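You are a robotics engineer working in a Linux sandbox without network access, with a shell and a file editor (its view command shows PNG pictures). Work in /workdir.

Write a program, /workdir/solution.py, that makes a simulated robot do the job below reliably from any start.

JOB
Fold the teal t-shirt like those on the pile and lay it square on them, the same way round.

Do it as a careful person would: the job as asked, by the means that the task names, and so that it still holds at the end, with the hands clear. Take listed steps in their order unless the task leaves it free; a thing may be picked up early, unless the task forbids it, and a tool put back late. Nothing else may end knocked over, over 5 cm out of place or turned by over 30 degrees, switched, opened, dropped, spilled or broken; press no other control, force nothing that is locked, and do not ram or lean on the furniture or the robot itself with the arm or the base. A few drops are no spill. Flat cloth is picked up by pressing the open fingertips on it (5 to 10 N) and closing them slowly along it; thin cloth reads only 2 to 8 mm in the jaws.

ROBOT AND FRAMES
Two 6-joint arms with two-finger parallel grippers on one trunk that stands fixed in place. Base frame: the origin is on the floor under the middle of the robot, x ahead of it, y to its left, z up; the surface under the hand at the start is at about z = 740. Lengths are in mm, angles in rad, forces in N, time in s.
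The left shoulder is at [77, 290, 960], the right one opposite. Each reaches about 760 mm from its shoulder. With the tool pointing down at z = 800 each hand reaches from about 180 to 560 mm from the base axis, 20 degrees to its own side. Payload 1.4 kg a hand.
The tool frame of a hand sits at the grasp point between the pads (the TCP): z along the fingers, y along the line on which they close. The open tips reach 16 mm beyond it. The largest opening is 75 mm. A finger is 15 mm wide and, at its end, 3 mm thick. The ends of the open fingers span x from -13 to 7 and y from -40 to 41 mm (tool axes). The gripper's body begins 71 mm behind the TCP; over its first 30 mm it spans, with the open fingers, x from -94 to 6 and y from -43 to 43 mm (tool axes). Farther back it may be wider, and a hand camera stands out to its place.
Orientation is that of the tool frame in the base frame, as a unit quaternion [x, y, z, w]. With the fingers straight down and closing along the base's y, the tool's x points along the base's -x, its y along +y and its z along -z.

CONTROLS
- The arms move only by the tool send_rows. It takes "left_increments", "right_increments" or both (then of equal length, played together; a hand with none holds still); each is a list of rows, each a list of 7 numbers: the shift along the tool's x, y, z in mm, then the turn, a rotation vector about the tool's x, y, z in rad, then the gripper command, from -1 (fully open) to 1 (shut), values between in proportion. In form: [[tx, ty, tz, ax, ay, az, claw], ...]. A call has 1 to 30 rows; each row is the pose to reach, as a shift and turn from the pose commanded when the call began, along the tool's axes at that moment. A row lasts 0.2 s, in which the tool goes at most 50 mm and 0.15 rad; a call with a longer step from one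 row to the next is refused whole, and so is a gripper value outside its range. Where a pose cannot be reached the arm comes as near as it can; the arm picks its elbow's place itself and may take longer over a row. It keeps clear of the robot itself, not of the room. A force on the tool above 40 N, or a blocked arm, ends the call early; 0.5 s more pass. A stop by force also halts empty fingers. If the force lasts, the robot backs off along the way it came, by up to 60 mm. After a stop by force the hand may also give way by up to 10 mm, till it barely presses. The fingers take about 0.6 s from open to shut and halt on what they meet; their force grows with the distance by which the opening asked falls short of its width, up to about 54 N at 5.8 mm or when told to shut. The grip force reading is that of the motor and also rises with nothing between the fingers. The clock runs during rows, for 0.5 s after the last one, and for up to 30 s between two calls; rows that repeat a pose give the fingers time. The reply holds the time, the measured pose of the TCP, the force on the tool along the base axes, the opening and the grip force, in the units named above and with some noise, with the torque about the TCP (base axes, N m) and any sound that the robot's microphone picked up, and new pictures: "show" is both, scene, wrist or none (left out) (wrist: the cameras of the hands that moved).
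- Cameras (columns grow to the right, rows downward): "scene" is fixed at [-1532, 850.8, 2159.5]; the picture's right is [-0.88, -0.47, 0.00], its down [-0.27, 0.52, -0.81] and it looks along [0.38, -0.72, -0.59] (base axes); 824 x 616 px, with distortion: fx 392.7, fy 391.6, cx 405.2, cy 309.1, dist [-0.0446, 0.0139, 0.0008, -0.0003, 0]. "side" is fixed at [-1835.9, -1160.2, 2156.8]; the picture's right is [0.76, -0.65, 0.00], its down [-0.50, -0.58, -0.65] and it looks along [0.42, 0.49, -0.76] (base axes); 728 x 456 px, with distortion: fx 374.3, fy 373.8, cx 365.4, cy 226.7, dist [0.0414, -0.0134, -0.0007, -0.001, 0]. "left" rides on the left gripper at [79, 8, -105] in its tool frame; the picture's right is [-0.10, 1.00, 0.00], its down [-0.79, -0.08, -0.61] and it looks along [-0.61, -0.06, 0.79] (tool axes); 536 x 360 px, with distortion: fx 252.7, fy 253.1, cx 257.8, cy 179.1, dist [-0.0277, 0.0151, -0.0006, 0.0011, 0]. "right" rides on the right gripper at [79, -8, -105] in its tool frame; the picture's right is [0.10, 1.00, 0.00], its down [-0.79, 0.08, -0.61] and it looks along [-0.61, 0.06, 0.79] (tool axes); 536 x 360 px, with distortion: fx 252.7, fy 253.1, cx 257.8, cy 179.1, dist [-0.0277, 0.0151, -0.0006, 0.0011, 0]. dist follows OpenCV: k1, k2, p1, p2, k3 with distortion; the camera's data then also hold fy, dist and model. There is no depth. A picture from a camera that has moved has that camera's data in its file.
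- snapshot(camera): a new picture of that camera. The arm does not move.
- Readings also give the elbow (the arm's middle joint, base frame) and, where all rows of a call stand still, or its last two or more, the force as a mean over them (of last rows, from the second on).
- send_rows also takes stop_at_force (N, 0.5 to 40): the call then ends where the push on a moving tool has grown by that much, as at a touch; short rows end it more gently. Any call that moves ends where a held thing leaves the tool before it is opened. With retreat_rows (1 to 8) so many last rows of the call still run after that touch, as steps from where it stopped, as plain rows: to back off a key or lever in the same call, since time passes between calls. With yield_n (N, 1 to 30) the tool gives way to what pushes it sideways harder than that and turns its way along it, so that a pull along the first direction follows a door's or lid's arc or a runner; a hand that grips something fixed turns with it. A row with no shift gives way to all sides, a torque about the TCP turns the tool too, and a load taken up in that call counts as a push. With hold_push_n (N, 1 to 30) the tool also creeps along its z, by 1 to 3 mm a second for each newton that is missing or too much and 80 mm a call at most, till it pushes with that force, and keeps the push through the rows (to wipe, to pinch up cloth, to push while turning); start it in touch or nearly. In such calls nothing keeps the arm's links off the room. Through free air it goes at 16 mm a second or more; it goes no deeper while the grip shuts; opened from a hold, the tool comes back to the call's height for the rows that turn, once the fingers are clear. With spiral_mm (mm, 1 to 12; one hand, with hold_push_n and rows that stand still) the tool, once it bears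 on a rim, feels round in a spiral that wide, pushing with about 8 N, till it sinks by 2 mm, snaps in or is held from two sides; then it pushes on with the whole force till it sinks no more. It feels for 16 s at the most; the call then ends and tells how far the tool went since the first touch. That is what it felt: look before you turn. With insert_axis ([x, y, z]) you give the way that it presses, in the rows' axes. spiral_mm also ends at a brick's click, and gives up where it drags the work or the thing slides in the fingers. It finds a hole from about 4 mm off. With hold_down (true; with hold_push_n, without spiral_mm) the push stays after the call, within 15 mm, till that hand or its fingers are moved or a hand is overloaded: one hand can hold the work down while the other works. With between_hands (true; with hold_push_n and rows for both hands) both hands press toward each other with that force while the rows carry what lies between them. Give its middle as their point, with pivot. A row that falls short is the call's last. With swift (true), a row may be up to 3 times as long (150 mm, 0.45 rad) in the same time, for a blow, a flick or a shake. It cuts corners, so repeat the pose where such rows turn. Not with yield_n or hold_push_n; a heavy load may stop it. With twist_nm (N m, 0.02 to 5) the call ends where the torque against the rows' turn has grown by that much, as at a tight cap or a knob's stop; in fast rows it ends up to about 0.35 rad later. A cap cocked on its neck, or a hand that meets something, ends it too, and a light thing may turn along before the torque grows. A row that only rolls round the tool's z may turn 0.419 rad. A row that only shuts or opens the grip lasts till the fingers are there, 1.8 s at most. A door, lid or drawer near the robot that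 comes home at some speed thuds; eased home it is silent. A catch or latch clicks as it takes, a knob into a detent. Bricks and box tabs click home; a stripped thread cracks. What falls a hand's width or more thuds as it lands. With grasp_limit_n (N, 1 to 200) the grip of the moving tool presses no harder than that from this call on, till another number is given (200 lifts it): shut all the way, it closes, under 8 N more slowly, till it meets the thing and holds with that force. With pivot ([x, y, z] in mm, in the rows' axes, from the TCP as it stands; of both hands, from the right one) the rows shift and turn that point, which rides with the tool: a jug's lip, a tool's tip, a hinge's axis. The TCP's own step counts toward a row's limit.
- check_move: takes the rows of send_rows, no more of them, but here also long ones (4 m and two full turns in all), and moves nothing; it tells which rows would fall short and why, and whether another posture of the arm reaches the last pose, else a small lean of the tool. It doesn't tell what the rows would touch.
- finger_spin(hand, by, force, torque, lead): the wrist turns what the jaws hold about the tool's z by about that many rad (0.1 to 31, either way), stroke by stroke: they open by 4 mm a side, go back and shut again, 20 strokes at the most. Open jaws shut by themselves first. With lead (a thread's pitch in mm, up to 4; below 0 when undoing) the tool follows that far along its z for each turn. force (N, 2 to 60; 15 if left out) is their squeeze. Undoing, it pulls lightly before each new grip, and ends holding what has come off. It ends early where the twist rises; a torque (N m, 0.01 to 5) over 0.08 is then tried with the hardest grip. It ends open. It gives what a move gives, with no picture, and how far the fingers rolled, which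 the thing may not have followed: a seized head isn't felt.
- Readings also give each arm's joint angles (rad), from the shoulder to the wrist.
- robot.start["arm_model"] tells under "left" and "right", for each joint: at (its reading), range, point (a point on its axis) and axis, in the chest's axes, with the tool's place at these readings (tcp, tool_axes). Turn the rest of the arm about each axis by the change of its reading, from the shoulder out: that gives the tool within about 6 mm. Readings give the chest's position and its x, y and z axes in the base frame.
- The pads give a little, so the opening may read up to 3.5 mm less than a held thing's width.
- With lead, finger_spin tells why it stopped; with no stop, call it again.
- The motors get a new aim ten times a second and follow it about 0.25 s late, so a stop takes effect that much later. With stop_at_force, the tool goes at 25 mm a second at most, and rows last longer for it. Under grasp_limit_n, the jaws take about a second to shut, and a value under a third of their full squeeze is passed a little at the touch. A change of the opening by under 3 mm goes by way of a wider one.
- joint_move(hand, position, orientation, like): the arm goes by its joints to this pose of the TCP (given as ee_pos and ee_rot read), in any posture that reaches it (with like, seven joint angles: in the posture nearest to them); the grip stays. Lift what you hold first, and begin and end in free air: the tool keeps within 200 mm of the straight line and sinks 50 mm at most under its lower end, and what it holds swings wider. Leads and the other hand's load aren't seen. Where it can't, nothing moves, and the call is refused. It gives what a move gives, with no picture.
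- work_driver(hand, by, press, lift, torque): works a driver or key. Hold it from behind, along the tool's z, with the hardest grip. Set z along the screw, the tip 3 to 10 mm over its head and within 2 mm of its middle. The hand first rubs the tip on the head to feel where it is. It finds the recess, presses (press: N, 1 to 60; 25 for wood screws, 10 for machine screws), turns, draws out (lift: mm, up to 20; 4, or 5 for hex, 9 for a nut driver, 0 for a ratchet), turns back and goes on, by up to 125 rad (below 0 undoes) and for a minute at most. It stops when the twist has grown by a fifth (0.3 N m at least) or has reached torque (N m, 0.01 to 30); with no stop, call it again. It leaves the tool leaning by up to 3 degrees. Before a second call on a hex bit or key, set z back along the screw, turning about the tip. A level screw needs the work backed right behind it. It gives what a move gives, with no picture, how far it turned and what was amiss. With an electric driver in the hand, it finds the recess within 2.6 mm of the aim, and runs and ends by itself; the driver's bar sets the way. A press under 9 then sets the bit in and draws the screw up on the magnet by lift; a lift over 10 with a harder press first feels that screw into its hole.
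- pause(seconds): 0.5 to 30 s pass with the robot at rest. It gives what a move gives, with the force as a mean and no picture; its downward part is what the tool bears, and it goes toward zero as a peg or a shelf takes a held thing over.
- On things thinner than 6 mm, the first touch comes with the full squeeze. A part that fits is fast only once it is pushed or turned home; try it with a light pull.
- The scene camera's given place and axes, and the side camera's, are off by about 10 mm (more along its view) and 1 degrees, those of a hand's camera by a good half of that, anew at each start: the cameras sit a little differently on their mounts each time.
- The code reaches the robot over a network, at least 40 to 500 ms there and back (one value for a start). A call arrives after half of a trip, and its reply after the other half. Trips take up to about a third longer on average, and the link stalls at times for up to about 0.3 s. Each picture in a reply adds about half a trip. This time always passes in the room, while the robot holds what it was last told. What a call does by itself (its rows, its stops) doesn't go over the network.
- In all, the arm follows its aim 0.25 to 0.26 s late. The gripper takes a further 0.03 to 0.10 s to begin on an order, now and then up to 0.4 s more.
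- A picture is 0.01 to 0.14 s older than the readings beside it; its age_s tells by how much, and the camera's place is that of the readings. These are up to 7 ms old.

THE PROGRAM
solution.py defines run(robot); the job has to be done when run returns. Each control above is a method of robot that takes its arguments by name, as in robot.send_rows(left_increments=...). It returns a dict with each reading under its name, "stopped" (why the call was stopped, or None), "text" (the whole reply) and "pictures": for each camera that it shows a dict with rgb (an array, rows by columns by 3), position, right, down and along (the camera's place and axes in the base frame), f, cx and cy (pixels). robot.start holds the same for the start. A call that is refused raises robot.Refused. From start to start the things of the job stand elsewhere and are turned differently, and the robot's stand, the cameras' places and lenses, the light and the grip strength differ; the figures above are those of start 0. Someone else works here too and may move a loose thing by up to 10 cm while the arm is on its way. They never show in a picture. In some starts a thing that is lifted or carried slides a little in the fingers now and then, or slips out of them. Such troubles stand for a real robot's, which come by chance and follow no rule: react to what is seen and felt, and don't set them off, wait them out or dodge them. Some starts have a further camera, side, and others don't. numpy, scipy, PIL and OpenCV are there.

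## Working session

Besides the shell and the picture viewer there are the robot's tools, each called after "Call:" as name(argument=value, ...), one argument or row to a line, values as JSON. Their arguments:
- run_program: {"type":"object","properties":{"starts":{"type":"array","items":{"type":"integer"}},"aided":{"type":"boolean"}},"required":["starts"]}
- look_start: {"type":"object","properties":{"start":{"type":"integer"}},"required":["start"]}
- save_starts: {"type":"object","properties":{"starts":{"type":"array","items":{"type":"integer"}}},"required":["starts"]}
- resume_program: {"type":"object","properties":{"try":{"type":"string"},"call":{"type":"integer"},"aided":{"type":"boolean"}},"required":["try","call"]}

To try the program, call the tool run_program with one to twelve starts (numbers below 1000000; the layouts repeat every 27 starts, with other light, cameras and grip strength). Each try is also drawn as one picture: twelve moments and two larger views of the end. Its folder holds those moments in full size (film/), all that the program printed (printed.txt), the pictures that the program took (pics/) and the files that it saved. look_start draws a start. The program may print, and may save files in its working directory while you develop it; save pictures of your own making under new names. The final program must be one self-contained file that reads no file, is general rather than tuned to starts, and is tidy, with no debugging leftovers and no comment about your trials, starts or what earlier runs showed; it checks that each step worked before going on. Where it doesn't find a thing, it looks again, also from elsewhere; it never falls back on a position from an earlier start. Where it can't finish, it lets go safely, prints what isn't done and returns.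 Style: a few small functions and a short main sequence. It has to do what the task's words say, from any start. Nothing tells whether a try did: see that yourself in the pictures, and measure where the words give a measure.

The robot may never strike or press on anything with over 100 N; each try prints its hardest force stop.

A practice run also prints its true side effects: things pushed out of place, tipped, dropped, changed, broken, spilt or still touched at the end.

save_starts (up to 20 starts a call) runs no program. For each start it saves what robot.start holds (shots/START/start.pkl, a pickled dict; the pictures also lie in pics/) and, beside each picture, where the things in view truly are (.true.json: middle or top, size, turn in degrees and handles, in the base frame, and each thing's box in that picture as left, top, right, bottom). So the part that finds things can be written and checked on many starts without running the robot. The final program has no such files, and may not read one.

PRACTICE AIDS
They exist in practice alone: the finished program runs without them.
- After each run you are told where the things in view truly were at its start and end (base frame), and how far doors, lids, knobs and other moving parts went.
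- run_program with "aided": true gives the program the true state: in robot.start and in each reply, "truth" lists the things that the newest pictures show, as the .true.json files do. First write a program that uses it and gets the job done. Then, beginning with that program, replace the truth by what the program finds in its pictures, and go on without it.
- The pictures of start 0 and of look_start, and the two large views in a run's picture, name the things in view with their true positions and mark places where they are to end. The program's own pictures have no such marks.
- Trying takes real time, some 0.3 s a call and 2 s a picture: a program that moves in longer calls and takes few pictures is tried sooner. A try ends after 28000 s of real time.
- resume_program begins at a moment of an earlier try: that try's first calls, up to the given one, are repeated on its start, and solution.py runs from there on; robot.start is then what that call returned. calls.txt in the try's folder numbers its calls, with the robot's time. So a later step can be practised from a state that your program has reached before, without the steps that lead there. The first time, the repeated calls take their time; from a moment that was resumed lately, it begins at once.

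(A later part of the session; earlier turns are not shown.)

Call:
run_program(
  starts=[0,3,12,25,15,13,19,20,21,22,23,24],
  aided=true,
)

```text
start 0: the program ran to its end; ended at 134 s after 59 calls; force stops 0; side effects: none; picture: runs/023_start0/film.png
truly, at the start (base frame, mm): teal t-shirt middle [437.0, 44.0, 742.0]; folded teal t-shirt middle [410.0, -393.0, 792.0], turned -72.0 degrees; folded teal t-shirt middle [421.0, -392.0, 771.0], turned -71.0 degrees; folded teal t-shirt middle [413.0, -387.0, 750.0], turned -73.0 degrees
truly, at the end (base frame, mm): teal t-shirt middle [555.0, -13.0, 752.0]; folded teal t-shirt middle [410.0, -393.0, 792.0], turned -72.0 degrees; folded teal t-shirt middle [421.0, -392.0, 771.0], turned -71.0 degrees; folded teal t-shirt middle [413.0, -387.0, 750.0], turned -73.0 degrees

start 3: the program ran to its end; ended at 121 s after 50 calls; force stops 0; side effects: none; picture: runs/023_start3/film.png
truly, at the start (base frame, mm): teal t-shirt middle [488.0, 110.0, 742.0]; folded teal t-shirt middle [469.0, -346.0, 792.0], turned -104.0 degrees; folded teal t-shirt middle [478.0, -356.0, 771.0], turned -103.0 degrees; folded teal t-shirt middle [473.0, -347.0, 750.0], turned -105.0 degrees
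truly, at the end (base frame, mm): teal t-shirt middle [543.0, -14.0, 751.0]; folded teal t-shirt middle [469.0, -346.0, 792.0], turned -104.0 degrees; folded teal t-shirt middle [478.0, -356.0, 771.0], turned -103.0 degrees; folded teal t-shirt middle [473.0, -347.0, 750.0], turned -105.0 degrees

start 12: the program ran to its end; ended at 133 s after 53 calls; force stops 0; side effects: none; picture: runs/023_start12/film.png
truly, at the start (base frame, mm): teal t-shirt middle [443.0, 75.0, 742.0]; folded teal t-shirt middle [417.0, -407.0, 792.0], turned -85.0 degrees; folded teal t-shirt middle [430.0, -403.0, 771.0], turned -83.0 degrees; folded teal t-shirt middle [423.0, -400.0, 750.0], turned -86.0 degrees
truly, at the end (base frame, mm): teal t-shirt middle [538.0, -13.0, 751.0]; folded teal t-shirt middle [417.0, -407.0, 792.0], turned -85.0 degrees; folded teal t-shirt middle [430.0, -403.0, 771.0], turned -83.0 degrees; folded teal t-shirt middle [423.0, -400.0, 750.0], turned -86.0 degrees

start 25: the program ran to its end; ended at 157 s after 56 calls; force stops 0; side effects: none; picture: runs/023_start25/film.png
truly, at the start (base frame, mm): teal t-shirt middle [443.0, 22.0, 742.0]; folded teal t-shirt middle [356.0, -409.0, 792.0], turned -95.0 degrees; folded teal t-shirt middle [366.0, -415.0, 771.0], turned -94.0 degrees; folded teal t-shirt middle [360.0, -412.0, 750.0], turned -97.0 degrees
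truly, at the end (base frame, mm): teal t-shirt middle [539.0, -10.0, 751.0]; folded teal t-shirt middle [356.0, -409.0, 792.0], turned -95.0 degrees; folded teal t-shirt middle [366.0, -415.0, 771.0], turned -94.0 degrees; folded teal t-shirt middle [360.0, -412.0, 750.0], turned -97.0 degrees

start 15: the program ran to its end; ended at 129 s after 55 calls; force stops 0; side effects: none; picture: runs/023_start15/film.png
truly, at the start (base frame, mm): teal t-shirt middle [441.0, 37.0, 742.0]; folded teal t-shirt middle [309.0, -431.0, 792.0], turned -82.0 degrees; folded teal t-shirt middle [321.0, -426.0, 771.0], turned -81.0 degrees; folded teal t-shirt middle [315.0, -422.0, 750.0], turned -83.0 degrees
truly, at the end (base frame, mm): teal t-shirt middle [543.0, -11.0, 751.0]; folded teal t-shirt middle [309.0, -431.0, 792.0], turned -82.0 degrees; folded teal t-shirt middle [321.0, -426.0, 771.0], turned -81.0 degrees; folded teal t-shirt middle [315.0, -422.0, 750.0], turned -83.0 degrees

start 13: the program ran to its end; ended at 135 s after 57 calls; force stops 0; side effects: none; picture: runs/023_start13/film.png
truly, at the start (base frame, mm): teal t-shirt middle [424.0, 61.0, 742.0]; folded teal t-shirt middle [365.0, -415.0, 792.0], turned -122.0 degrees; folded teal t-shirt middle [370.0, -418.0, 771.0], turned -121.0 degrees; folded teal t-shirt middle [367.0, -410.0, 750.0], turned -124.0 degrees
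truly, at the end (base frame, mm): teal t-shirt middle [544.0, -17.0, 753.0]; folded teal t-shirt middle [365.0, -415.0, 792.0], turned -122.0 degrees; folded teal t-shirt middle [370.0, -418.0, 771.0], turned -121.0 degrees; folded teal t-shirt middle [367.0, -410.0, 750.0], turned -124.0 degrees

start 19: the program ran to its end; ended at 132 s after 54 calls; force stops 0; side effects: none; picture: runs/023_start19/film.png
truly, at the start (base frame, mm): teal t-shirt middle [438.0, 126.0, 742.0]; folded teal t-shirt middle [294.0, -314.0, 792.0], turned -103.0 degrees; folded teal t-shirt middle [303.0, -325.0, 771.0], turned -102.0 degrees; folded teal t-shirt middle [298.0, -316.0, 750.0], turned -104.0 degrees
truly, at the end (base frame, mm): teal t-shirt middle [540.0, -7.0, 752.0]; folded teal t-shirt middle [294.0, -314.0, 792.0], turned -103.0 degrees; folded teal t-shirt middle [303.0, -325.0, 771.0], turned -102.0 degrees; folded teal t-shirt middle [298.0, -316.0, 750.0], turned -104.0 degrees

start 20: the program ran to its end; ended at 114 s after 48 calls; force stops 0; side effects: none; picture: runs/023_start20/film.png
truly, at the start (base frame, mm): teal t-shirt middle [485.0, 80.0, 742.0]; folded teal t-shirt middle [453.0, -431.0, 792.0], turned -68.0 degrees; folded teal t-shirt middle [463.0, -432.0, 771.0], turned -67.0 degrees; folded teal t-shirt middle [456.0, -428.0, 750.0], turned -69.0 degrees
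truly, at the end (base frame, mm): teal t-shirt middle [552.0, -5.0, 753.0]; folded teal t-shirt middle [453.0, -431.0, 792.0], turned -68.0 degrees; folded teal t-shirt middle [463.0, -432.0, 771.0], turned -67.0 degrees; folded teal t-shirt middle [456.0, -428.0, 750.0], turned -69.0 degrees

start 21: the program ran to its end; ended at 223 s after 88 calls; force stops 0; side effects: none; picture: runs/023_start21/film.png
truly, at the start (base frame, mm): teal t-shirt middle [464.0, -8.0, 742.0]; folded teal t-shirt middle [451.0, -473.0, 792.0], turned -107.0 degrees; folded teal t-shirt middle [459.0, -481.0, 771.0], turned -106.0 degrees; folded teal t-shirt middle [454.0, -472.0, 750.0], turned -109.0 degrees
truly, at the end (base frame, mm): teal t-shirt middle [557.0, 6.0, 753.0]; folded teal t-shirt middle [451.0, -473.0, 792.0], turned -107.0 degrees; folded teal t-shirt middle [459.0, -481.0, 771.0], turned -106.0 degrees; folded teal t-shirt middle [454.0, -472.0, 750.0], turned -109.0 degrees
Trying again: stopped in row 6 (right hand): the arm was blocked; the commanded pose is now the measured one.
Trying again: the cloth's edge is not under the hand.
Trying again: the cloth's edge is not under the hand.
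Not done: the shirt is not folded and not on the pile (the cloth's edge is not under the hand).

start 22: the program ran to its end; ended at 137 s after 58 calls; force stops 0; side effects: none; picture: runs/023_start22/film.png
truly, at the start (base frame, mm): teal t-shirt middle [433.0, 41.0, 742.0]; folded teal t-shirt middle [420.0, -397.0, 792.0], turned -63.0 degrees; folded teal t-shirt middle [429.0, -398.0, 771.0], turned -62.0 degrees; folded teal t-shirt middle [422.0, -396.0, 750.0], turned -64.0 degrees
truly, at the end (base frame, mm): teal t-shirt middle [551.0, -13.0, 751.0]; folded teal t-shirt middle [420.0, -397.0, 792.0], turned -63.0 degrees; folded teal t-shirt middle [429.0, -398.0, 771.0], turned -62.0 degrees; folded teal t-shirt middle [422.0, -396.0, 750.0], turned -64.0 degrees

start 23: the program ran to its end; ended at 129 s after 53 calls; force stops 0; side effects: none; picture: runs/023_start23/film.png
truly, at the start (base frame, mm): teal t-shirt middle [437.0, 130.0, 742.0]; folded teal t-shirt middle [281.0, -313.0, 792.0], turned -93.0 degrees; folded teal t-shirt middle [292.0, -317.0, 771.0], turned -92.0 degrees; folded teal t-shirt middle [286.0, -313.0, 750.0], turned -95.0 degrees
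truly, at the end (base frame, mm): teal t-shirt middle [539.0, -10.0, 751.0]; folded teal t-shirt middle [281.0, -313.0, 792.0], turned -93.0 degrees; folded teal t-shirt middle [292.0, -317.0, 771.0], turned -92.0 degrees; folded teal t-shirt middle [286.0, -313.0, 750.0], turned -95.0 degrees

start 24: the program ran to its end; ended at 202 s after 83 calls; force stops 0; side effects: none; picture: runs/023_start24/film.png
truly, at the start (base frame, mm): teal t-shirt middle [497.0, 159.0, 742.0]; folded teal t-shirt middle [452.0, -328.0, 792.0], turned -66.0 degrees; folded teal t-shirt middle [462.0, -330.0, 771.0], turned -65.0 degrees; folded teal t-shirt middle [455.0, -326.0, 750.0], turned -67.0 degrees
truly, at the end (base frame, mm): teal t-shirt middle [539.0, -6.0, 752.0]; folded teal t-shirt middle [452.0, -328.0, 792.0], turned -66.0 degrees; folded teal t-shirt middle [462.0, -330.0, 771.0], turned -65.0 degrees; folded teal t-shirt middle [455.0, -326.0, 750.0], turned -67.0 degrees
Trying again: stopped in row 6 (right hand): the arm was blocked; the commanded pose is now the measured one.
Trying again: the cloth's edge is not under the hand.
Trying again: the cloth's edge is not under the hand.
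Not done: the shirt is not folded and not on the pile (the cloth's edge is not under the hand).
```

```bash
cd /workdir; tail -12 runs/023_start0/log.txt | cut -c1-200; for k in 21 24; do echo == $k; grep -B14 -A12 -m1 'blocked' runs/023_start$k/log.txt | cut -c1-260; done
```

```text
    check_stack(arms, *attempt(arms, stack, shirt))
                       ~~~~~~~^^^^^^^^^^^^^^^^^^^^
  File "solution.py", line 794, in attempt
    return step(arms, shirt)
  File "solution.py", line 922, in stack
    mark(arms,'pack',shirt=[tuple(shirt.frame),*shirt[1:]])
    ~~~~^^^^^^^^^^^^^^^^^^^^^^^^^^^^^^^^^^^^^^^^^^^^^^^^^^^
  File "solution.py", line 837, in mark
    pickle.dump(dict(hands=[h.__dict__ for h in arms.hands], n=arms.robot.n, **{k: tuple(v) if isinstance(v, Frame) else v for k, v in kw.items()}), open(f'mark_{name}.pkl', 'wb'))
    ~~~~~~~~~~~^^^^^^^^^^^^^^^^^^^^^^^^^^^^^^^^^^^^^^^^^^^^^^^^^^^^^^^^^^^^^^^^^^^^^^^^^^^^^^^^^^^^^^^^^^^^^^^^^^^^^^^^^^^^^^^^^^^^^^^^^^^^^^^^^^^^^^^^^^^^^^^^^^^^^^^^^^^^^^^^^^^^^
_pickle.PicklingError: Can't pickle <class '<run_path>.Pose'>: import of module '<run_path>' failed

== 21
       take_edge l aim [236.9  61.5 760. ] err [-8.8 11.3 -6.6] r aim [240.9 -68.1 760. ] err [ -9.3 -11.4  -6.9] apart 120 5.9 5.9
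> press
[50] send_rows t=127.8 real 25 l:[249.5, 55.0, 761.4] F[-2.9, 3.2, 13.1] w44.3 r:[266.6, -61.2, 766.8] F[-3.4, -4.2, 16.3] w44.3
       press l aim [236.9  61.5 738. ] err [ 2.7 -2.1  6.8] r aim [240.9 -68.1 738. ] err [1.6 0.7 8.5] apart 120 5.9 5.9
< press {'l': 2.0, 'r': 2.0}
[51] send_rows t=130.0 real 54 l:[269.8, 49.8, 762.3] F[-4.1, 2.2, 9.0] w3.5 r:[289.6, -55.3, 767.5] F[-3.7, -1.8, 11.4] w3.2
       take_edge l aim [259.4  62.6 738. ] err [ -0.2 -10.2   7.8] r aim [263.4 -66.9 738. ] err [1.3 7.4 9.4] apart 122 5.9 5.9
< take_edge {'l': '[-6.3 -0.2  0. ]', 'r': '[-8.6 -5.9  0. ]'}
[52] send_rows t=133.7 real 76 l:[471.3, 75.2, 907.5] F[-2.9, 0.6, -1.1] w3.5 r:[493.7, -56.1, 910.4] F[-3.3, -1.4, -0.5] w3.1
       fold_in_half l aim [459.9  72.7 889.5] err [ 1.3 -2.5 -0.5] r aim [466.2 -51.1 889.5] err [3.9 0.1 0.1] apart 135 5.9 5.9
[53] send_rows t=136.8 real 51 l:[596.4, 88.8, 781.6] F[-3.6, -0.4, 0.2] w3.3 r:[617.9, -52.9, 793.6] F[-0.5, -0.3, 0.2] w3.1
       swing l aim [600.9  79.9 774. ] err [-10.7  -0.5  -7.9] r aim [607.2 -43.9 774. ] err [-9.3 -0.4 -4. ] apart 144 5.9 5.9
[54] send_rows t=138.3 real 21 l:[604.2, 88.0, 788.7] F[-4.4, 0.9, -0.4] w23.6 r:[622.4, -52.7, 796.0] F[-0.8, 0.0, -0.6] w23.8
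       fold_in_half l aim [600.9  79.9 777. ] err [-3.  -1.6 -3.9] r aim [607.2 -43.9 777. ] err [-3.9  0.3 -4.1] apart 144 5.9 5.9
[55] send_rows t=140.9 real 21 l:[639.4, 92.5, 838.8] F[-2.4, 1.1, -0.1] w23.6 r:[662.5, -52.0, 869.0] F[-5.4, -1.0, -0.4] w23.8 stops so far: 1 stopped in row 6 (right hand): the arm was blocked; the commanded pose is now the measured one
       fold_in_half l aim [636.8  80.4 823.5] err [0. 0. 0.] r aim [646.6 -40.7 844.4] err [0. 0. 0.] apart 148 5.8 5.9
<! fold_in_half stopped in row 6 (right hand): the arm was blocked; the commanded pose is now the measured one
! Trying again: stopped in row 6 (right hand): the arm was blocked; the commanded pose is now the measured one.
> let_go
[56] send_rows t=142.3 real 3 l:[634.6, 92.9, 840.9] F[-1.2, 1.5, -1.3] w23.6 r:[646.6, -57.3, 835.0] F[-22.3, -6.6, -3.2] w23.8 stops so far: 1
       let_go l aim [636.4  80.5 831.4] err [-4.4  1.2 -5.1] r aim [646.5 -40.7 852.4] err [-17.2  -6.  -39.7] apart 148 5.8 5.9
[57] send_rows t=144.4 real 17 l:[633.0, 92.3, 896.9] F[2.8, -0.8, -0.4] w23.6 r:[648.4, -54.5, 913.8] F[3.1, 0.5, 0.3] w23.8 stops so far: 1
       let_go l aim [634.2  81.  900.7] err [ -3.5   0.3 -19.7] r aim [644.3 -41.3 921.5] err [-11.7  -1.6 -32.2] apart 150 5.9 5.9
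[58] send_rows t=148.7 real 3 r:[366.2, -193.0, 925.8] F[1.8, 0.1, 0.4] w74.7 stops so far: 1
       let_go r aim [ 350. -190.  920.] err [ -9.5  -3.5 -10.3]
[59] send_rows t=152.9 real 4 l:[361.1, 187.4, 929.2] F[2.9, -0.8, 0.6] w74.6 stops so far: 1
       let_go l aim [350. 190. 920.] err [ -1.3   2.1 -10. ]
== 24
       take_edge l aim [241.2  54.3 760. ] err [-6.3  4.8 -3.9] r aim [224.5 -56.2 760. ] err [-7.3 -8.5 -4.5] apart 112 5.8 5.9
> press
[45] send_rows t=110.6 real 21 l:[253.8, 58.2, 757.9] F[-3.3, 2.7, 13.1] w44.7 r:[234.0, -48.9, 769.9] F[-2.3, -3.0, 13.7] w44.7
       press l aim [241.2  54.3 738. ] err [ 2.6 -4.1  7.9] r aim [224.5 -56.2 738. ] err [-0.2  0.3  7.5] apart 112 5.8 5.9
< press {'l': 2.0, 'r': 2.0}
[46] send_rows t=112.8 real 48 l:[271.9, 51.5, 758.4] F[-4.0, 1.5, 8.6] w4.8 r:[254.9, -41.8, 770.1] F[-4.5, -2.9, 10.0] w3.2
       take_edge l aim [263.7  54.2 738. ] err [ -2.1 -11.5   8.8] r aim [247.  -56.3 738. ] err [-2.8  8.5  7.6] apart 113 5.8 5.9
< take_edge {'l': '[ 0.2 -0.   0. ]', 'r': '[-16.1  13.5   0. ]'}
[47] send_rows t=116.6 real 77 l:[470.6, 63.8, 902.6] F[-2.7, 1.1, -1.1] w3.4 r:[472.0, -64.6, 916.8] F[-3.0, -1.6, -1.1] w3.2
       fold_in_half l aim [458.4  53.6 889.8] err [ 3.9 -3.3  0.5] r aim [457.9 -70.4 889.8] err [2.1 2.8 0.2] apart 135 5.8 5.9
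[48] send_rows t=119.9 real 70 l:[595.2, 69.4, 780.3] F[-4.8, -0.4, -0.3] w2.9 r:[601.3, -65.1, 801.3] F[0.8, 1.0, 0.3] w3.2
       swing l aim [599.8  53.1 774. ] err [-9.  -2.6 -2.9] r aim [599.4 -70.9 774. ] err [-10.    3.5  -3.8] apart 142 5.8 5.9
[49] send_rows t=121.3 real 34 l:[602.8, 69.9, 786.4] F[-3.0, 0.5, -0.6] w23.5 r:[603.2, -68.4, 802.4] F[-2.2, 0.2, 0.2] w24.5
       fold_in_half l aim [599.8  53.1 777. ] err [-1.3 -1.6 -0.3] r aim [599.4 -70.9 777. ] err [-8.  -0.3 -6.2] apart 142 5.8 5.9
[50] send_rows t=123.8 real 38 l:[637.1, 73.4, 824.4] F[0.8, -0.9, -0.2] w23.5 r:[654.1, -65.7, 891.7] F[-5.5, -1.6, -0.7] w24.5 stops so far: 1 stopped in row 6 (right hand): the arm was blocked; the commanded pose is now the measured one
       fold_in_half l aim [635.7  54.  815.4] err [0. 0. 0.] r aim [646.  -67.1 858.6] err [0. 0. 0.] apart 149 5.5 5.9
<! fold_in_half stopped in row 6 (right hand): the arm was blocked; the commanded pose is now the measured one
! Trying again: stopped in row 6 (right hand): the arm was blocked; the commanded pose is now the measured one.
> let_go
[51] send_rows t=125.7 real 2 l:[627.0, 75.8, 814.2] F[0.8, -0.8, 0.2] w23.5 r:[632.9, -71.8, 835.3] F[4.4, 1.3, 0.1] w24.5 stops so far: 2 stopped in row 3 (right hand): the arm was blocked; the commanded pose is now the measured one
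       let_go l aim [624.4  56.4 805.2] err [0. 0. 0.] r aim [620.7 -74.9 803.4] err [0. 0. 0.] apart 150 5.8 5.9
[52] send_rows t=127.2 real 1 l:[626.6, 75.0, 881.0] F[0.1, 0.2, -0.6] w23.5 r:[624.4, -73.8, 912.6] F[1.3, -0.5, 0.0] w24.5 stops so far: 2
       let_go l aim [622.8  56.8 874.7] err [ 2.3 -1.2 -3.1] r aim [619.  -75.3 872.9] err [-4.3  0.2  7.3] apart 151 5.9 5.9
[53] send_rows t=131.2 real 4 l:[356.1, 197.6, 936.0] F[1.8, -0.9, 0.0] w74.8 stops so far: 2
       let_go l aim [350. 190. 920.] err [ 1.7 -0.1 -1.4]
[54] send_rows t=135.2 real 3 r:[365.9, -181.0, 945.3] F[2.3, 0.0, 0.8] w74.5 stops so far: 2
       let_go r aim [ 350. -190.  920.] err [2.8 2.2 5.1]
```

```bash
cd /workdir; ls; ls dev src runs | head -150; wc -l src/*.py
```

```text
__pycache__
dev
log.txt
pics
runs
shots
solution.py
src
start0
dev:
all0.png
all10.png
all20.png
base.py
brief.sh
c2.py
cal.pkl
cal2.pkl
caltest.py
dry.py
e1.py
e2.py
geo.py
geo2.py
geo3.py
harness.py
hooks.py
kin.py
list.py
m1.py
m2.py
m3.py
m4.py
mk.sh
pnp.py
prof.py
reach.py
reach2.py
s.png
sheet.py
sweep.pkl
sweep.py
t.png
t1.py
t10.py
t11.py
t12.py
t13.py
t2.py
t3.py
t4.py
t5.py
t6.py
t7.py
t8.py
t9.py
top.py
vis.py
x1.py
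x2.py
x3.py

runs:
003_start3
004_start0
005_start0
006_start0
006_start16
006_start21
006_start27
006_start3
006_start54
007_start0
007_start19
007_start24
008_start0
010_start0
010_start27
010_start54
011_start0
012_start0
013_start0
013_start108
013_start27
013_start54
013_start81
014_start0
014_start108
014_start27
014_start54
014_start81
015_start0
015_start13
015_start18
015_start19
015_start24
015_start27
015_start3
015_start54
016_start54
017_start54
018_start0
018_start108
018_start13
018_start18
018_start19
018_start21
018_start24
018_start26
018_start27
018_start3
018_start54
018_start81
019_start19
019_start21
019_start24
019_start3
020_start23
021_start0
021_start12
021_start13
021_start15
021_start18
021_start19
021_start20
021_start21
021_start22
021_start23
021_start24
021_start3
022_start0
023_start0
023_start12
023_start13
023_start15
023_start19
023_start20
023_start21
023_start22
023_start23
023_start24
023_start25
023_start3

src:
a_head.py
b_arms.py
c_see.py
d_find.py
e_fold.py
f_stack.py
  108 src/a_head.py
  175 src/b_arms.py
  139 src/c_see.py
  112 src/d_find.py
  156 src/e_fold.py
  123 src/f_stack.py
  813 total
```

```bash
cd /workdir; cat src/a_head.py src/b_arms.py
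```

```text
"""Folds the teal t-shirt like those on the pile and lays it square on them."""
from collections import namedtuple
from contextlib import suppress

import cv2
import numpy as np
from scipy.ndimage import gaussian_filter1d, map_coordinates
from scipy.optimize import least_squares
from scipy.spatial.transform import Rotation

TABLE = 740.0       # height of the work top, mm
TIP = 16.0          # the fingertips lie this far beyond the TCP
OPEN = 75.0         # widest opening of the jaws
PILE_TOP = 62.0     # height of the pile above the table
WORK_X = 240.0      # the hem lies this far ahead while the shirt is folded
UP = np.array([0.0, 0.0, 1.0])

# Half outlines as (along, across) in mm: the flat shirt from its hem, a folded one from its middle.
SHIRT_HALF = [(0, 166.5), (262, 166), (249, 203), (334, 257), (346.5, 252.5), (377.5, 200),
              (404, 150), (435, 70), (448, 52.5), (437, 30), (432, 0)]
FOLDED_HALF = [(-110, 0), (-109, 70), (-100, 85), (0, 90), (83, 92), (97, 68), (110, 49),
               (100, 28), (96, 0)]

Pose = namedtuple("Pose", "tip axes gap")       # fingertips' middle, tool axes, opening
Camera = namedtuple("Camera", "matrix dist axes place")
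View = namedtuple("View", "hand joints picture")


class Trouble(Exception):
    """A step that did not work."""


# ---------------------------------------------------------------- geometry

def turn(vector):
    """Rotation matrix of a rotation vector."""
    return cv2.Rodrigues(np.asarray(vector, float))[0]


def turn_between(a, b):
    """Rotation vector that takes the axes a to the axes b."""
    return Rotation.from_matrix(b @ a.T).as_rotvec()


def heading(degrees):
    return np.array([np.cos(np.radians(degrees)), np.sin(np.radians(degrees)), 0.0])


def pointing(yaw, lean=0.0, toward=None):
    """Tool axes: fingers down and turned by yaw, then with the tips leaning toward a heading."""
    tilt = np.radians(lean) * np.cross(heading(yaw if toward is None else toward), UP)
    return turn(tilt) @ turn(np.radians(yaw) * UP) @ np.diag([-1.0, 1.0, -1.0])


def tilted(yaw, ahead=0.0, leftward=0.0, roll=0.0):
    """Tool axes with the tips leaning ahead and to the left of a heading, rolled anticlockwise."""
    toward = yaw + np.degrees(np.arctan2(leftward, ahead))
    return pointing(yaw + roll, np.hypot(ahead, leftward), toward)


def raised(pose, by, gap=None):
    return Pose(pose.tip + by * UP, pose.axes, pose.gap if gap is None else gap)


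class Frame(namedtuple("Frame", "x y yaw")):
    """Where a thing lies: its origin and the heading of its collar."""

    def at(self, along, across, height=0.0):
        origin = np.array([self.x, self.y, TABLE + height])
        return origin + along * heading(self.yaw) + across * heading(self.yaw + 90)

    def local(self, points):
        axes = np.array([heading(self.yaw)[:2], heading(self.yaw + 90)[:2]])
        return (np.asarray(points)[..., :2] - [self.x, self.y]) @ axes.T


def joined(left, right):
    """A whole outline from its two halves."""
    right = np.array(right, float)
    return np.vstack([left, right[right[:, 1] > 0][::-1] * [1, -1]])


class Shirt(namedtuple("Shirt", "frame spread width start", defaults=((1, -1), 186.0, 0.0))):
    """The shirt on the table: its frame, the sides that are still spread out (1 left, -1 right),
    its width between the side folds, and how far along its near end lies."""

    def outline(self):
        folded = [(self.start, self.width / 2), (422, self.width / 2)] + SHIRT_HALF[-4:]
        return joined(*(SHIRT_HALF if side in self.spread else folded for side in (1, -1)))

    def beyond(self, points):
        return outside(self.frame.local(points), self.outline())


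def outside(points, outline):
    """Signed distance of points from an outline, positive outside it."""
    side = np.roll(outline, -1, 0) - outline
    offset = points[:, None] - outline
    share = np.clip((offset * side).sum(2) / (side * side).sum(1), 0, 1)
    distance = np.linalg.norm(offset - share[..., None] * side, axis=2).min(1)
    spans = (offset[..., 1] > 0) != (offset[..., 1] > side[:, 1])
    left = (side[:, 0] * offset[..., 1] - side[:, 1] * offset[..., 0]) * side[:, 1] > 0
    return np.where((spans & left).sum(1) % 2, -distance, distance)


SHIRT = joined(SHIRT_HALF, SHIRT_HALF)
FOLDED = joined(FOLDED_HALF, FOLDED_HALF)


# ---------------------------------------------------------------- arms

class Hand:
    """One arm: its kinematics, its calibration and the pose that it was last given."""
    JOINTS = [0, 1, 3, 4, 5, 6]
    FRICTION_LAG = np.radians([0.35, 1.2, 1.0, 0.8, 0.7, 0.7])

    def __init__(self, start, side):
        model = start["arm_model"][side]
        chest, origin = np.array(start["chest axes"]).T, np.array(start["chest position"])
        self.side, self.sign = side, 1 if side == "left" else -1
        self.zero, self.range, points, axes = (
            np.array(model[key])[self.JOINTS] for key in ("at", "range", "point", "axis"))
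        self.points, self.hinges = points @ chest.T + origin, axes @ chest.T
        self.tcp = chest @ model["tcp"] + origin
        self.tool = Rotation.from_matrix(chest @ np.array(model["tool_axes"]).T).as_matrix()
        self.offset = np.zeros(6)       # true joint angles less the read ones
        self.mount = np.zeros(6)        # turn and shift of the camera on its mount
        self.gap = OPEN
        self.taken_at = None            # where it last pinched the cloth
        self.restart(start)

    def restart(self, reply):
        """Takes the measured pose for the commanded one."""
        self.joints, self.lead = self.read_joints(reply), np.zeros(6)
        self.sent = self.forward(self.joints)[:2]

    def read_joints(self, reply):
        return np.array(reply[self.side + "_joint angles"])[self.JOINTS]

    def forward(self, joints):
        """TCP, tool axes, and the joints' points and axes."""
        spin, shift, points, hinges = np.eye(3), np.zeros(3), [], []
        for point, hinge, angle in zip(self.points, self.hinges, joints - self.zero):
            points.append(spin @ point + shift)
            hinges.append(spin @ hinge)
            spin = spin @ turn(hinge * angle)
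            shift = points[-1] - spin @ point
        return spin @ self.tcp + shift, spin @ self.tool, np.array(points), np.array(hinges)

    def pose_at(self, joints):
        tcp, axes = self.forward(joints + self.offset)[:2]
        return Pose(tcp + TIP * axes[:, 2], axes, self.gap)

    @property
    def pose(self):
        return self.pose_at(self.joints)

    def solve(self, pose, joints=None, margin=0.04):
        """The joint readings that truly give a pose, and by how much they miss it."""
        joints = self.joints if joints is None else joints
        low, high = self.range[:, 0] + margin, self.range[:, 1] - margin
        low[2], high[2] = 0.48, high[2] - 0.1       # the elbow stays well bent
        for _ in range(40):
            tcp, axes, points, hinges = self.forward(joints + self.offset)
            tip = tcp + TIP * axes[:, 2]
            miss = np.r_[pose.tip - tip, 100 * turn_between(axes, pose.axes)]
            slopes = np.vstack([np.cross(hinges, tip - points).T, 100 * hinges.T])
            for _ in range(2):
                step = np.linalg.solve(slopes.T @ slopes + 30 * np.eye(6), slopes.T @ miss)
                slopes[:, ((joints <= low) & (step < 0)) | ((joints >= high) & (step > 0))] = 0
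            longest = np.abs(step).max()
            joints = np.clip(joints + step * min(1, 0.3 / (longest + 1e-9)), low, high)
            if longest < 5e-4:
                break
        return joints, np.linalg.norm(miss)

    def reaching(self, tip, axes, gap, hinge=None, bent=0.95):
        """A pose at this point that leans about the hinge just enough to keep the elbow bent."""
        tip, leans = np.array(tip, float), np.arange(0, 66, 2)
        if hinge is None:
            hinge = np.cross(tip - self.points[0], UP)
        else:
            leans = sorted([*leans, *-leans[1:]], key=abs)
        for lean in np.radians(leans):
            pose = Pose(tip, turn(lean * hinge / np.linalg.norm(hinge)) @ axes, gap)
            joints, miss = self.solve(pose, self.zero, 0.1)
            if miss < 1 and joints[2] > bent:
                return pose
        raise Trouble(f"the {self.side} hand does not reach {np.round(tip)}")

    def command(self, pose):
        """The pose to send for a true one: calibrated, and led so as to overcome friction."""
        joints = self.solve(pose)[0]
        self.lead = np.clip(self.lead + 4 * (joints - self.joints),
                            -self.FRICTION_LAG, self.FRICTION_LAG)
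        self.joints, self.gap = joints, pose.gap
        return (*self.forward(joints + self.lead)[:2], pose.gap)

    def camera(self, view):
        """The camera of a view, where it truly was."""
        picture = view.picture
        read_tcp, read_axes = self.forward(view.joints)[:2]
        tcp, axes = self.forward(view.joints + self.offset)[:2]
        looks = np.array([picture["right"], picture["down"], picture["along"]]).T
        place = read_axes.T @ (picture["position"] - read_tcp) + self.mount[3:]
        matrix = np.array([[picture["f"], 0, picture["cx"]],
                           [0, picture.get("fy", picture["f"]), picture["cy"]], [0, 0, 1]])
        return Camera(matrix, np.array(picture.get("dist", np.zeros(5)), float),
                      axes @ turn(self.mount[:3]) @ read_axes.T @ looks, tcp + axes @ place)


def between(a, b, share):
    return Pose(a[0] + share * (b[0] - a[0]), turn(share * turn_between(a[1], b[1])) @ a[1],
                a[2] + share * (b[2] - a[2]))


def rows_needed(a, b, step, spin):
    return int(np.ceil(max(np.linalg.norm(b[0] - a[0]) / step,
                           np.linalg.norm(turn_between(a[1], b[1])) / spin, 1e-6)))


class Arms:
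    """Moves the two hands together through true poses."""

    def __init__(self, robot):
        self.robot, self.reply = robot, robot.start
        self.left, self.right = Hand(robot.start, "left"), Hand(robot.start, "right")
        self.hands = (self.left, self.right)

    def move(self, routes, step=32.0, rows=1, rest=0, look=False):
        """Leads each hand through its list of poses, `step` mm a row; returns its views if asked."""
        last = {hand: hand.pose for hand in routes}
        sent = {hand: [(*hand.sent, hand.gap)] for hand in routes}
        for goals in zip(*routes.values()):
            goals = dict(zip(routes, goals))
            count = max(rows, *(rows_needed(last[h], goals[h], step, 0.11) for h in routes))
            for k in range(1, count + 1):
                aims = {h: h.command(between(last[h], goals[h], k / count)) for h in routes}
                parts = max(rows_needed(sent[h][-1], aims[h], 48, 0.145) for h in routes)
                for hand, path in sent.items():
                    path += [between(path[-1], aims[hand], (n + 1) / parts) for n in range(parts)]
            last = goals
        paths = {hand: path[1:] + path[-1:] * rest for hand, path in sent.items()}
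        total = len(next(iter(paths.values())))
        for first in range(0, total, 30):
            self.send({hand: path[first:first + 30] for hand, path in paths.items()},
                      "wrist" if look and first + 30 >= total else "none")
        return self.views(routes) if look else None

    def send(self, paths, show):
        rows = {}
        for hand, path in paths.items():
            tcp, axes = hand.sent
            rows[hand.side + "_increments"] = [
                [*(axes.T @ (p - tcp)).tolist(), *(axes.T @ turn_between(axes, r)).tolist(),
                 float(np.clip(1 - 2 * gap / OPEN, -1, 1))] for p, r, gap in path]
            hand.sent = path[-1][:2]
        self.reply = self.robot.send_rows(show=show, **rows)
        if self.reply["stopped"] or "out of reach" in self.reply["text"]:
            for hand in paths:
                hand.restart(self.reply)
            raise Trouble(self.reply["stopped"] or "a hand could not get where it had to")

    def views(self, hands):
        return [View(hand, hand.read_joints(self.reply), self.reply["pictures"][hand.side])
                for hand in hands]

    def settle(self):
        """Ties the robot's own aim to the pose that was last given; in free air only."""
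        for hand in self.hands:
            with suppress(self.robot.Refused):
                self.reply = self.robot.joint_move(
                    hand=hand.side, position=hand.sent[0].tolist(),
                    orientation=Rotation.from_matrix(hand.sent[1]).as_quat().tolist())

    def other(self, hand):
        return self.right if hand is self.left else self.left

    def push(self, hand):
        return self.reply[hand.side + "_wrist_force"][2]

    def holds(self, hand):
        return hand.gap == 0 and self.reply[hand.side + "_gripper_width"] > 0.8
```

```bash
cd /workdir; cat src/e_fold.py src/f_stack.py
```

```text
# ---------------------------------------------------------------- gripping

def press(arms, poses, force=7.0):
    """Lowers the fingertips till they bear on the table; returns how deep each hand is aimed."""
    depth = {hand: 2.0 for hand in poses}
    for _ in range(6):
        arms.move({h: [raised(poses[h], -depth[h])] for h in poses}, step=14, rest=1)
        lacking = {h: force - arms.push(h) for h in poses if force - arms.push(h) > 2}
        if not lacking:
            return depth
        for hand in lacking:
            depth[hand] += min(lacking[hand] + 1, 7)
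    raise Trouble("the fingers did not find the table")


def check_grips(arms, hands):
    if not all(arms.holds(hand) for hand in hands):
        raise Trouble("the cloth is not in the fingers")


def take_edge(arms, shirt, grips, span=45.0, bite=36.0, height=3.0):
    """Pinches the cloth across its edge: one finger comes down beside it, the other on it.

    `grips` gives each hand's pose at the edge and the way into the cloth. Returns by how much
    each hand found the edge shifted."""
    shift = {hand: 0.0 for hand in grips}

    def at(hand, gap, inside):
        pose, inward = grips[hand]
        slope = abs(pose.axes[2, 1])
        way = inward * np.sqrt(1 - slope ** 2) + slope * UP
        return Pose(pose.tip + shift[hand] + inside * inward + gap / 2 * way, pose.axes, gap)

    views = arms.move({h: [raised(at(h, span, -9), 40 + height)] for h in grips}, rest=2, look=True)
    shift.update({v.hand: edge_shift(v, shirt, grips[v.hand][0].tip, height) for v in views})
    arms.move({h: [raised(at(h, span, -9), 20)] for h in grips})
    depth = press(arms, {h: at(h, span, -9) for h in grips})
    for hand in grips:
        hand.taken_at = at(hand, 0, bite - 8)
    arms.move({h: [raised(at(h, 0, bite), -depth[h])] for h in grips}, rows=6, rest=1)
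    check_grips(arms, grips)
    return shift


def swing(arms, routes, step):
    """Carries a flap over. If a hand loses it past the top, the other still lays it down."""
    try:
        arms.move(routes, step)
    except Trouble:
        arms.move({hand: route[-2:] for hand, route in routes.items()}, step)


def brush_off(hand, way):
    """The poses that let a flap go and stroke its end flat in the direction `way`."""
    return [Pose(hand.pose.tip + ahead * way + up * UP, hand.pose.axes, 24)
            for ahead, up in ((8, 9), (36, 9), (38, 50))]


def let_go(arms):
    """Lays back whatever is held, opens the hands and takes them up and apart."""
    held = [hand for hand in arms.hands if arms.holds(hand) and hand.taken_at is not None]
    with suppress(Trouble):
        if held:
            arms.move({h: [between(h.pose, raised(h.taken_at, 60), 0.5), raised(h.taken_at, 10)] for h in held}, 20)
    for lift, rows in ((8, 3), (70, 1)):
        with suppress(Trouble):
            arms.move({h: [raised(h.pose, lift * (h.pose.tip[2] < 900), max(h.gap, 24))] for h in arms.hands}, rows=rows)
    for hand in sorted(arms.hands, key=lambda h: h.sign * h.pose.tip[1]):
        with suppress(Trouble):
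            arms.move({hand: [Pose(np.array([350, hand.sign * 190, 920.0]), pointing(0), OPEN)]})
    arms.settle()


# ---------------------------------------------------------------- the steps

def draw_out(arms, shirt):
    """Slides the shirt away from the trunk by its shoulders, if its hem is too near to fold."""
    frame = shirt.frame
    if frame.x > WORK_X - 24:
        return shirt
    way = np.array([WORK_X - 12 - frame.x, 0, 0])
    ends = {h: h.reaching(frame.at(385, h.sign * 120) + way, pointing(0), 20) for h in arms.hands}
    spots = {h: pose._replace(tip=pose.tip - way) for h, pose in ends.items()}
    arms.move({h: [raised(spots[h], 70), raised(spots[h], 22)] for h in spots})
    depth = press(arms, spots)
    arms.move({h: [raised(ends[h], -depth[h])] for h in ends}, step=12, rest=1)
    arms.move({h: [raised(ends[h], 15), raised(ends[h], 60)] for h in ends})
    shirt = locate(arms, shirt._replace(frame=frame._replace(x=frame.x + way[0])))
    if shirt.frame.x < WORK_X - 32:
        raise Trouble("the shirt did not slide")
    return shirt


def fold_side(arms, shirt):
    """Folds a side in with its sleeve: the hand of that side takes the cuff, the other reaches
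    across for the hem's corner. As they lift, they draw the shirt squarely before the robot."""
    frame = shirt.frame
    side = min(shirt.spread, key=lambda s: frame.at(0, s * 166) @ [-0.5, s, 0])
    near, far = arms.hands[::side]
    goal = Frame(WORK_X, side * (50 if len(shirt.spread) == 2 else 8), 0)
    along = {near: 330, far: 28 + max(0, 208 - frame.at(28, side * 150)[0])}
    edge, crease, shift = {near: 254.5, far: 166}, 90, {near: 0.0, far: 0.0}

    def at(hand, frame, across, height, lean, roll=0.0):
        tip = frame.at(along[hand], side * across, height) + shift[hand]
        back, bent = (np.interp(tip[0], [235, 290], [-13, -5]), 0.62) if hand is far else (0, 0.95)
        return hand.reaching(tip, tilted(frame.yaw, back, side * lean, side * roll), 0, bent=bent)

    def swung(hand, frame, angle):
        out, up, _ = (edge[hand] - 30 - crease) * heading(angle)
        share = angle / 180
        lean, roll = (36, 0) if hand is far else (-14 * share, 10 - 35 * share)
        return at(hand, frame, crease + out, 8 + 0.8 * up + 10 * share, lean, roll)

    hem, cuff = at(far, frame, edge[far], 0, -3), at(near, frame, edge[near], 0, -6, 10)
    arms.move({near: [Pose(np.array([430, side * 400, 920.0]), pointing(0), 45)],
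               far: [Pose(np.array([310, hem.tip[1] - side * 70, 820.0]), hem.axes, 45)]})
    shift.update(take_edge(arms, shirt, {far: (hem, heading(frame.yaw - side * 90))}))
    arms.move({far: [raised(far.pose, 18), at(far, frame, edge[far] - 38, 14, 36)]})
    arms.move({near: [raised(cuff, 130, 45)]})
    shift.update(take_edge(arms, shirt, {near: (cuff, heading(frame.yaw - side * 80))}))
    partway = Frame(*(0.7 * np.array(frame) + 0.3 * np.array(goal)))
    arms.move({h: [swung(h, frame, 12), swung(h, partway, 26), swung(h, goal, 26), swung(h, goal, 50),
                   swung(h, goal, 70)] for h in along}, step=20)
    check_grips(arms, along)
    swing(arms, {h: [swung(h, goal, angle) for angle in (90, 110, 125, 140, 155, 170, 180)] for h in along}, 25)
    arms.move({h: [raised(h.pose, 3, 24)] for h in along}, rows=3)
    arms.move({far: [far.pose._replace(tip=far.pose.tip - 50 * far.pose.axes[:, 2]),
                     Pose(np.array([320, -side * 170, 860.0]), pointing(0), OPEN)]})
    arms.move({near: brush_off(near, heading(goal.yaw - side * 90))}, step=16)
    return locate(arms, shirt._replace(frame=goal, spread=tuple(s for s in shirt.spread if s != side)))


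def fold_in_half(arms, shirt):
    """Takes the hem in both hands and lays it just short of the collar."""
    frame, hem, landing = shirt.frame, shirt.start, 418

    def at(hand, along, height):
        return hand.reaching(frame.at(along, hand.sign * 62, height),
                             tilted(frame.yaw, 0, -hand.sign * 28, -hand.sign * 90), 0)

    def swung(hand, angle):
        back, up, _ = ((landing - hem) / 2 - 30) * heading(angle)
        return at(hand, (landing + hem) / 2 - back, 10 + 0.75 * up + 24 * angle / 180)

    grips = {h: (at(h, hem, 0), heading(frame.yaw)) for h in arms.hands}
    arms.move({h: [Pose(pose.tip + [70, h.sign * 20, 90], pose.axes, 45)] for h, (pose, _) in grips.items()})
    take_edge(arms, shirt, grips, height=6)
    arms.move({h: [swung(h, angle) for angle in (5, 20, 40, 60, 80, 100)] for h in grips}, step=28)
    check_grips(arms, grips)
    swing(arms, {h: [swung(h, angle) for angle in (120, 140, 160, 170, 180)] for h in grips}, 28)
    arms.move({h: [raised(h.pose, 3, 24)] for h in grips}, rows=3)
    arms.move({h: brush_off(h, heading(frame.yaw)) for h in grips}, step=16)
    return locate(arms, shirt._replace(start=(landing + hem) / 2 + 10))


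SPAN, TILT, BITE, HELD = 75, 10, 35, 37


def hang_up(arms, hand, shirt):
    """Takes the folded shirt by the middle of its last fold and lifts it till it hangs free."""
    frame = shirt.frame

    def at(along, height, lean):
        return hand.reaching(frame.at(shirt.start + along, 0, height),
                             tilted(frame.yaw, lean, 0, -hand.sign * 90), 0, heading(frame.yaw - 90))

    other = arms.other(hand)
    arms.move({hand: [raised(at(0, 0, TILT), 150, SPAN)],
               other: [Pose(np.array([400, other.sign * 390, 920.0]), pointing(hand.sign * 45), OPEN)]})
    take_edge(arms, shirt, {hand: (at(0, 0, TILT), heading(frame.yaw))}, SPAN, BITE, 12)
    arms.move({hand: [at(BITE + 5, 25, TILT)]}, step=20)
    check_grips(arms, [hand])
    arms.move({hand: [at(55, 100, TILT), at(70, 170, TILT / 2), at(50, 245, 0)]})
    hand.taken_at = None


def on_pile(hand, pile, along, height, lean=0.0, gap=0.0):
    """A pose over the pile's middle line; near the trunk the hand leans away from it."""
    tip = pile.at(along, 0, PILE_TOP + height)
    tip[0] = max(tip[0], 188)
    lean = min(lean, np.interp(tip[0], [180, 200, 220, 290], [-20, -5, 7, 30]))
    return hand.reaching(tip, tilted(pile.yaw, lean, 0, hand.sign * 90), gap, heading(pile.yaw - 90))


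def carry_over(arms, hand, yaw, pile):
    """Turns the hanging shirt half round on its way to behind the pile; returns where the pile is now."""
    start, end, route = hand.pose.tip, on_pile(hand, pile, 185, 212).tip, []
    for share in (0.25, 0.5, 0.75):
        tip = start + (end - start) * [share, share, min(1, 3 * share)] - [50 * np.sin(np.pi * share), 0, 0]
        route.append(hand.reaching(tip, pointing(yaw + share * (pile.yaw - yaw) + hand.sign * (180 * share - 90)), 0))
    for along in (185, 90, 240):
        view = arms.move({hand: route + [on_pile(hand, pile, along, 212)]}, look=True)[0]
        check_grips(arms, [hand])
        points, route = edge_points(view, 48, most=400), []
        points = points[pile.local(points)[:, 0] < along - 30]
        if (np.abs(outside(pile.local(points), FOLDED)) < 8).sum() > max(25, 0.4 * len(points)):
            return pile
        if len(points) > 40:
            moved, count = fit_pile(points, [np.add(pile, [x, y, 0]) for x in (-50, 50) for y in (-50, 50)])
            if count > 0.6 * len(points) and abs(moved.yaw - pile.yaw) < 30:
                return moved
    return pile


def lay_down(arms, hand, pile):
    """Lets the shirt down behind the pile and draws it over the far edge, so that it comes to lie flat."""
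    end = HELD - 110
    arms.move({hand: [on_pile(hand, pile, 185, 212), on_pile(hand, pile, 185, 155), on_pile(hand, pile, 120, 145),
                      on_pile(hand, pile, 60, 125, 10)]}, step=24)
    with suppress(Trouble):
        arms.move({hand: [on_pile(hand, pile, 5, 95, 20), on_pile(hand, pile, end + 42, 60, 30),
                          on_pile(hand, pile, end + 14, 28, 30), on_pile(hand, pile, end, 15, 30)]}, step=18)
    arms.move({hand: [raised(hand.pose, 2, 30)]}, rows=3)
    with suppress(Trouble):
        arms.move({hand: [on_pile(hand, pile, end - 25, 40, 30, 30), on_pile(hand, pile, end - 25, 70, 20, 30)]}, step=14)
    arms.move({hand: [on_pile(hand, pile, end + 10, 140, 0, 40),
                      hand.reaching(pile.at(0, 0, PILE_TOP + 130), pointing(pile.yaw), 10)]})


def smooth(arms, hand, pile):
    """Spreads the collar end, which hanging draws together, by opening the jaws on it."""
    for along in (65, 10):
        pose = hand.reaching(pile.at(along, 0, PILE_TOP + 12), pointing(pile.yaw), 6, heading(pile.yaw - 90))
        arms.move({hand: [raised(pose, 60), raised(pose, 25)]})
        depth = press(arms, {hand: pose}, 5)[hand]
        arms.move({hand: [raised(pose, -depth, OPEN)]}, rows=7)
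        arms.move({hand: [raised(pose, 25, OPEN), raised(pose, 60, OPEN)]})


def check_stack(arms, hand, pile):
    """Sees to it that nothing hangs over the pile and that the print lies uppermost in its middle."""
    view = arms.move({hand: [over_pile(hand, pile)]}, rest=2, look=True)[0]
    rim = edge_points(view, PILE_TOP + 8, lambda p: np.median(outside(pile.local(p), FOLDED)) < 60)
    rgb, camera = view.picture["rgb"], hand.camera(view)
    pale = np.argwhere((cloth_mask(rgb) == 0) & (rgb.min(2) > 1.2 * np.median(rgb[cloth_mask(rgb) > 0, 1])))
    marks = pile.local(on_level(camera, rays(camera, pale[::2, ::-1]), PILE_TOP + 25))
    marks = marks[outside(marks, FOLDED) < -20]
    if len(rim) < 40 or np.percentile(outside(pile.local(rim), FOLDED), 90) > 35:
        raise Trouble("the shirt hangs over the pile's edge")
    if len(marks) < 60 or abs(marks[:, 1].mean()) > 30:
        raise Trouble("the print does not lie uppermost in the middle of the pile")


def stack(arms, shirt):
    """Turns the folded shirt print up and lays it on the pile."""
    hand, pile = find_pile(arms, shirt)
    hang_up(arms, hand, shirt)
    pile = carry_over(arms, hand, shirt.frame.yaw, pile)
    lay_down(arms, hand, pile)
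    return hand, pile


def attempt(arms, step, shirt):
    """Does a step; where it fails, lets go, finds the shirt again and repeats it."""
    for _ in range(3):
        try:
            return step(arms, shirt)
        except Trouble as trouble:
            print(f"Trying again: {trouble}.")
            let_go(arms)
            shirt = locate(arms, shirt)
    return step(arms, shirt)


def run(robot):
    arms = Arms(robot)
    undone = "the shirt is not folded and not on the pile"
    try:
        shirt = survey(arms)
        for step in (draw_out, fold_side, fold_side, fold_in_half):
            shirt = attempt(arms, step, shirt)
        undone = "the shirt is folded but does not lie square on the pile"
        check_stack(arms, *attempt(arms, stack, shirt))
    except (Trouble, robot.Refused) as trouble:
        let_go(arms)
        print(f"Not done: {undone} ({trouble}).")
```

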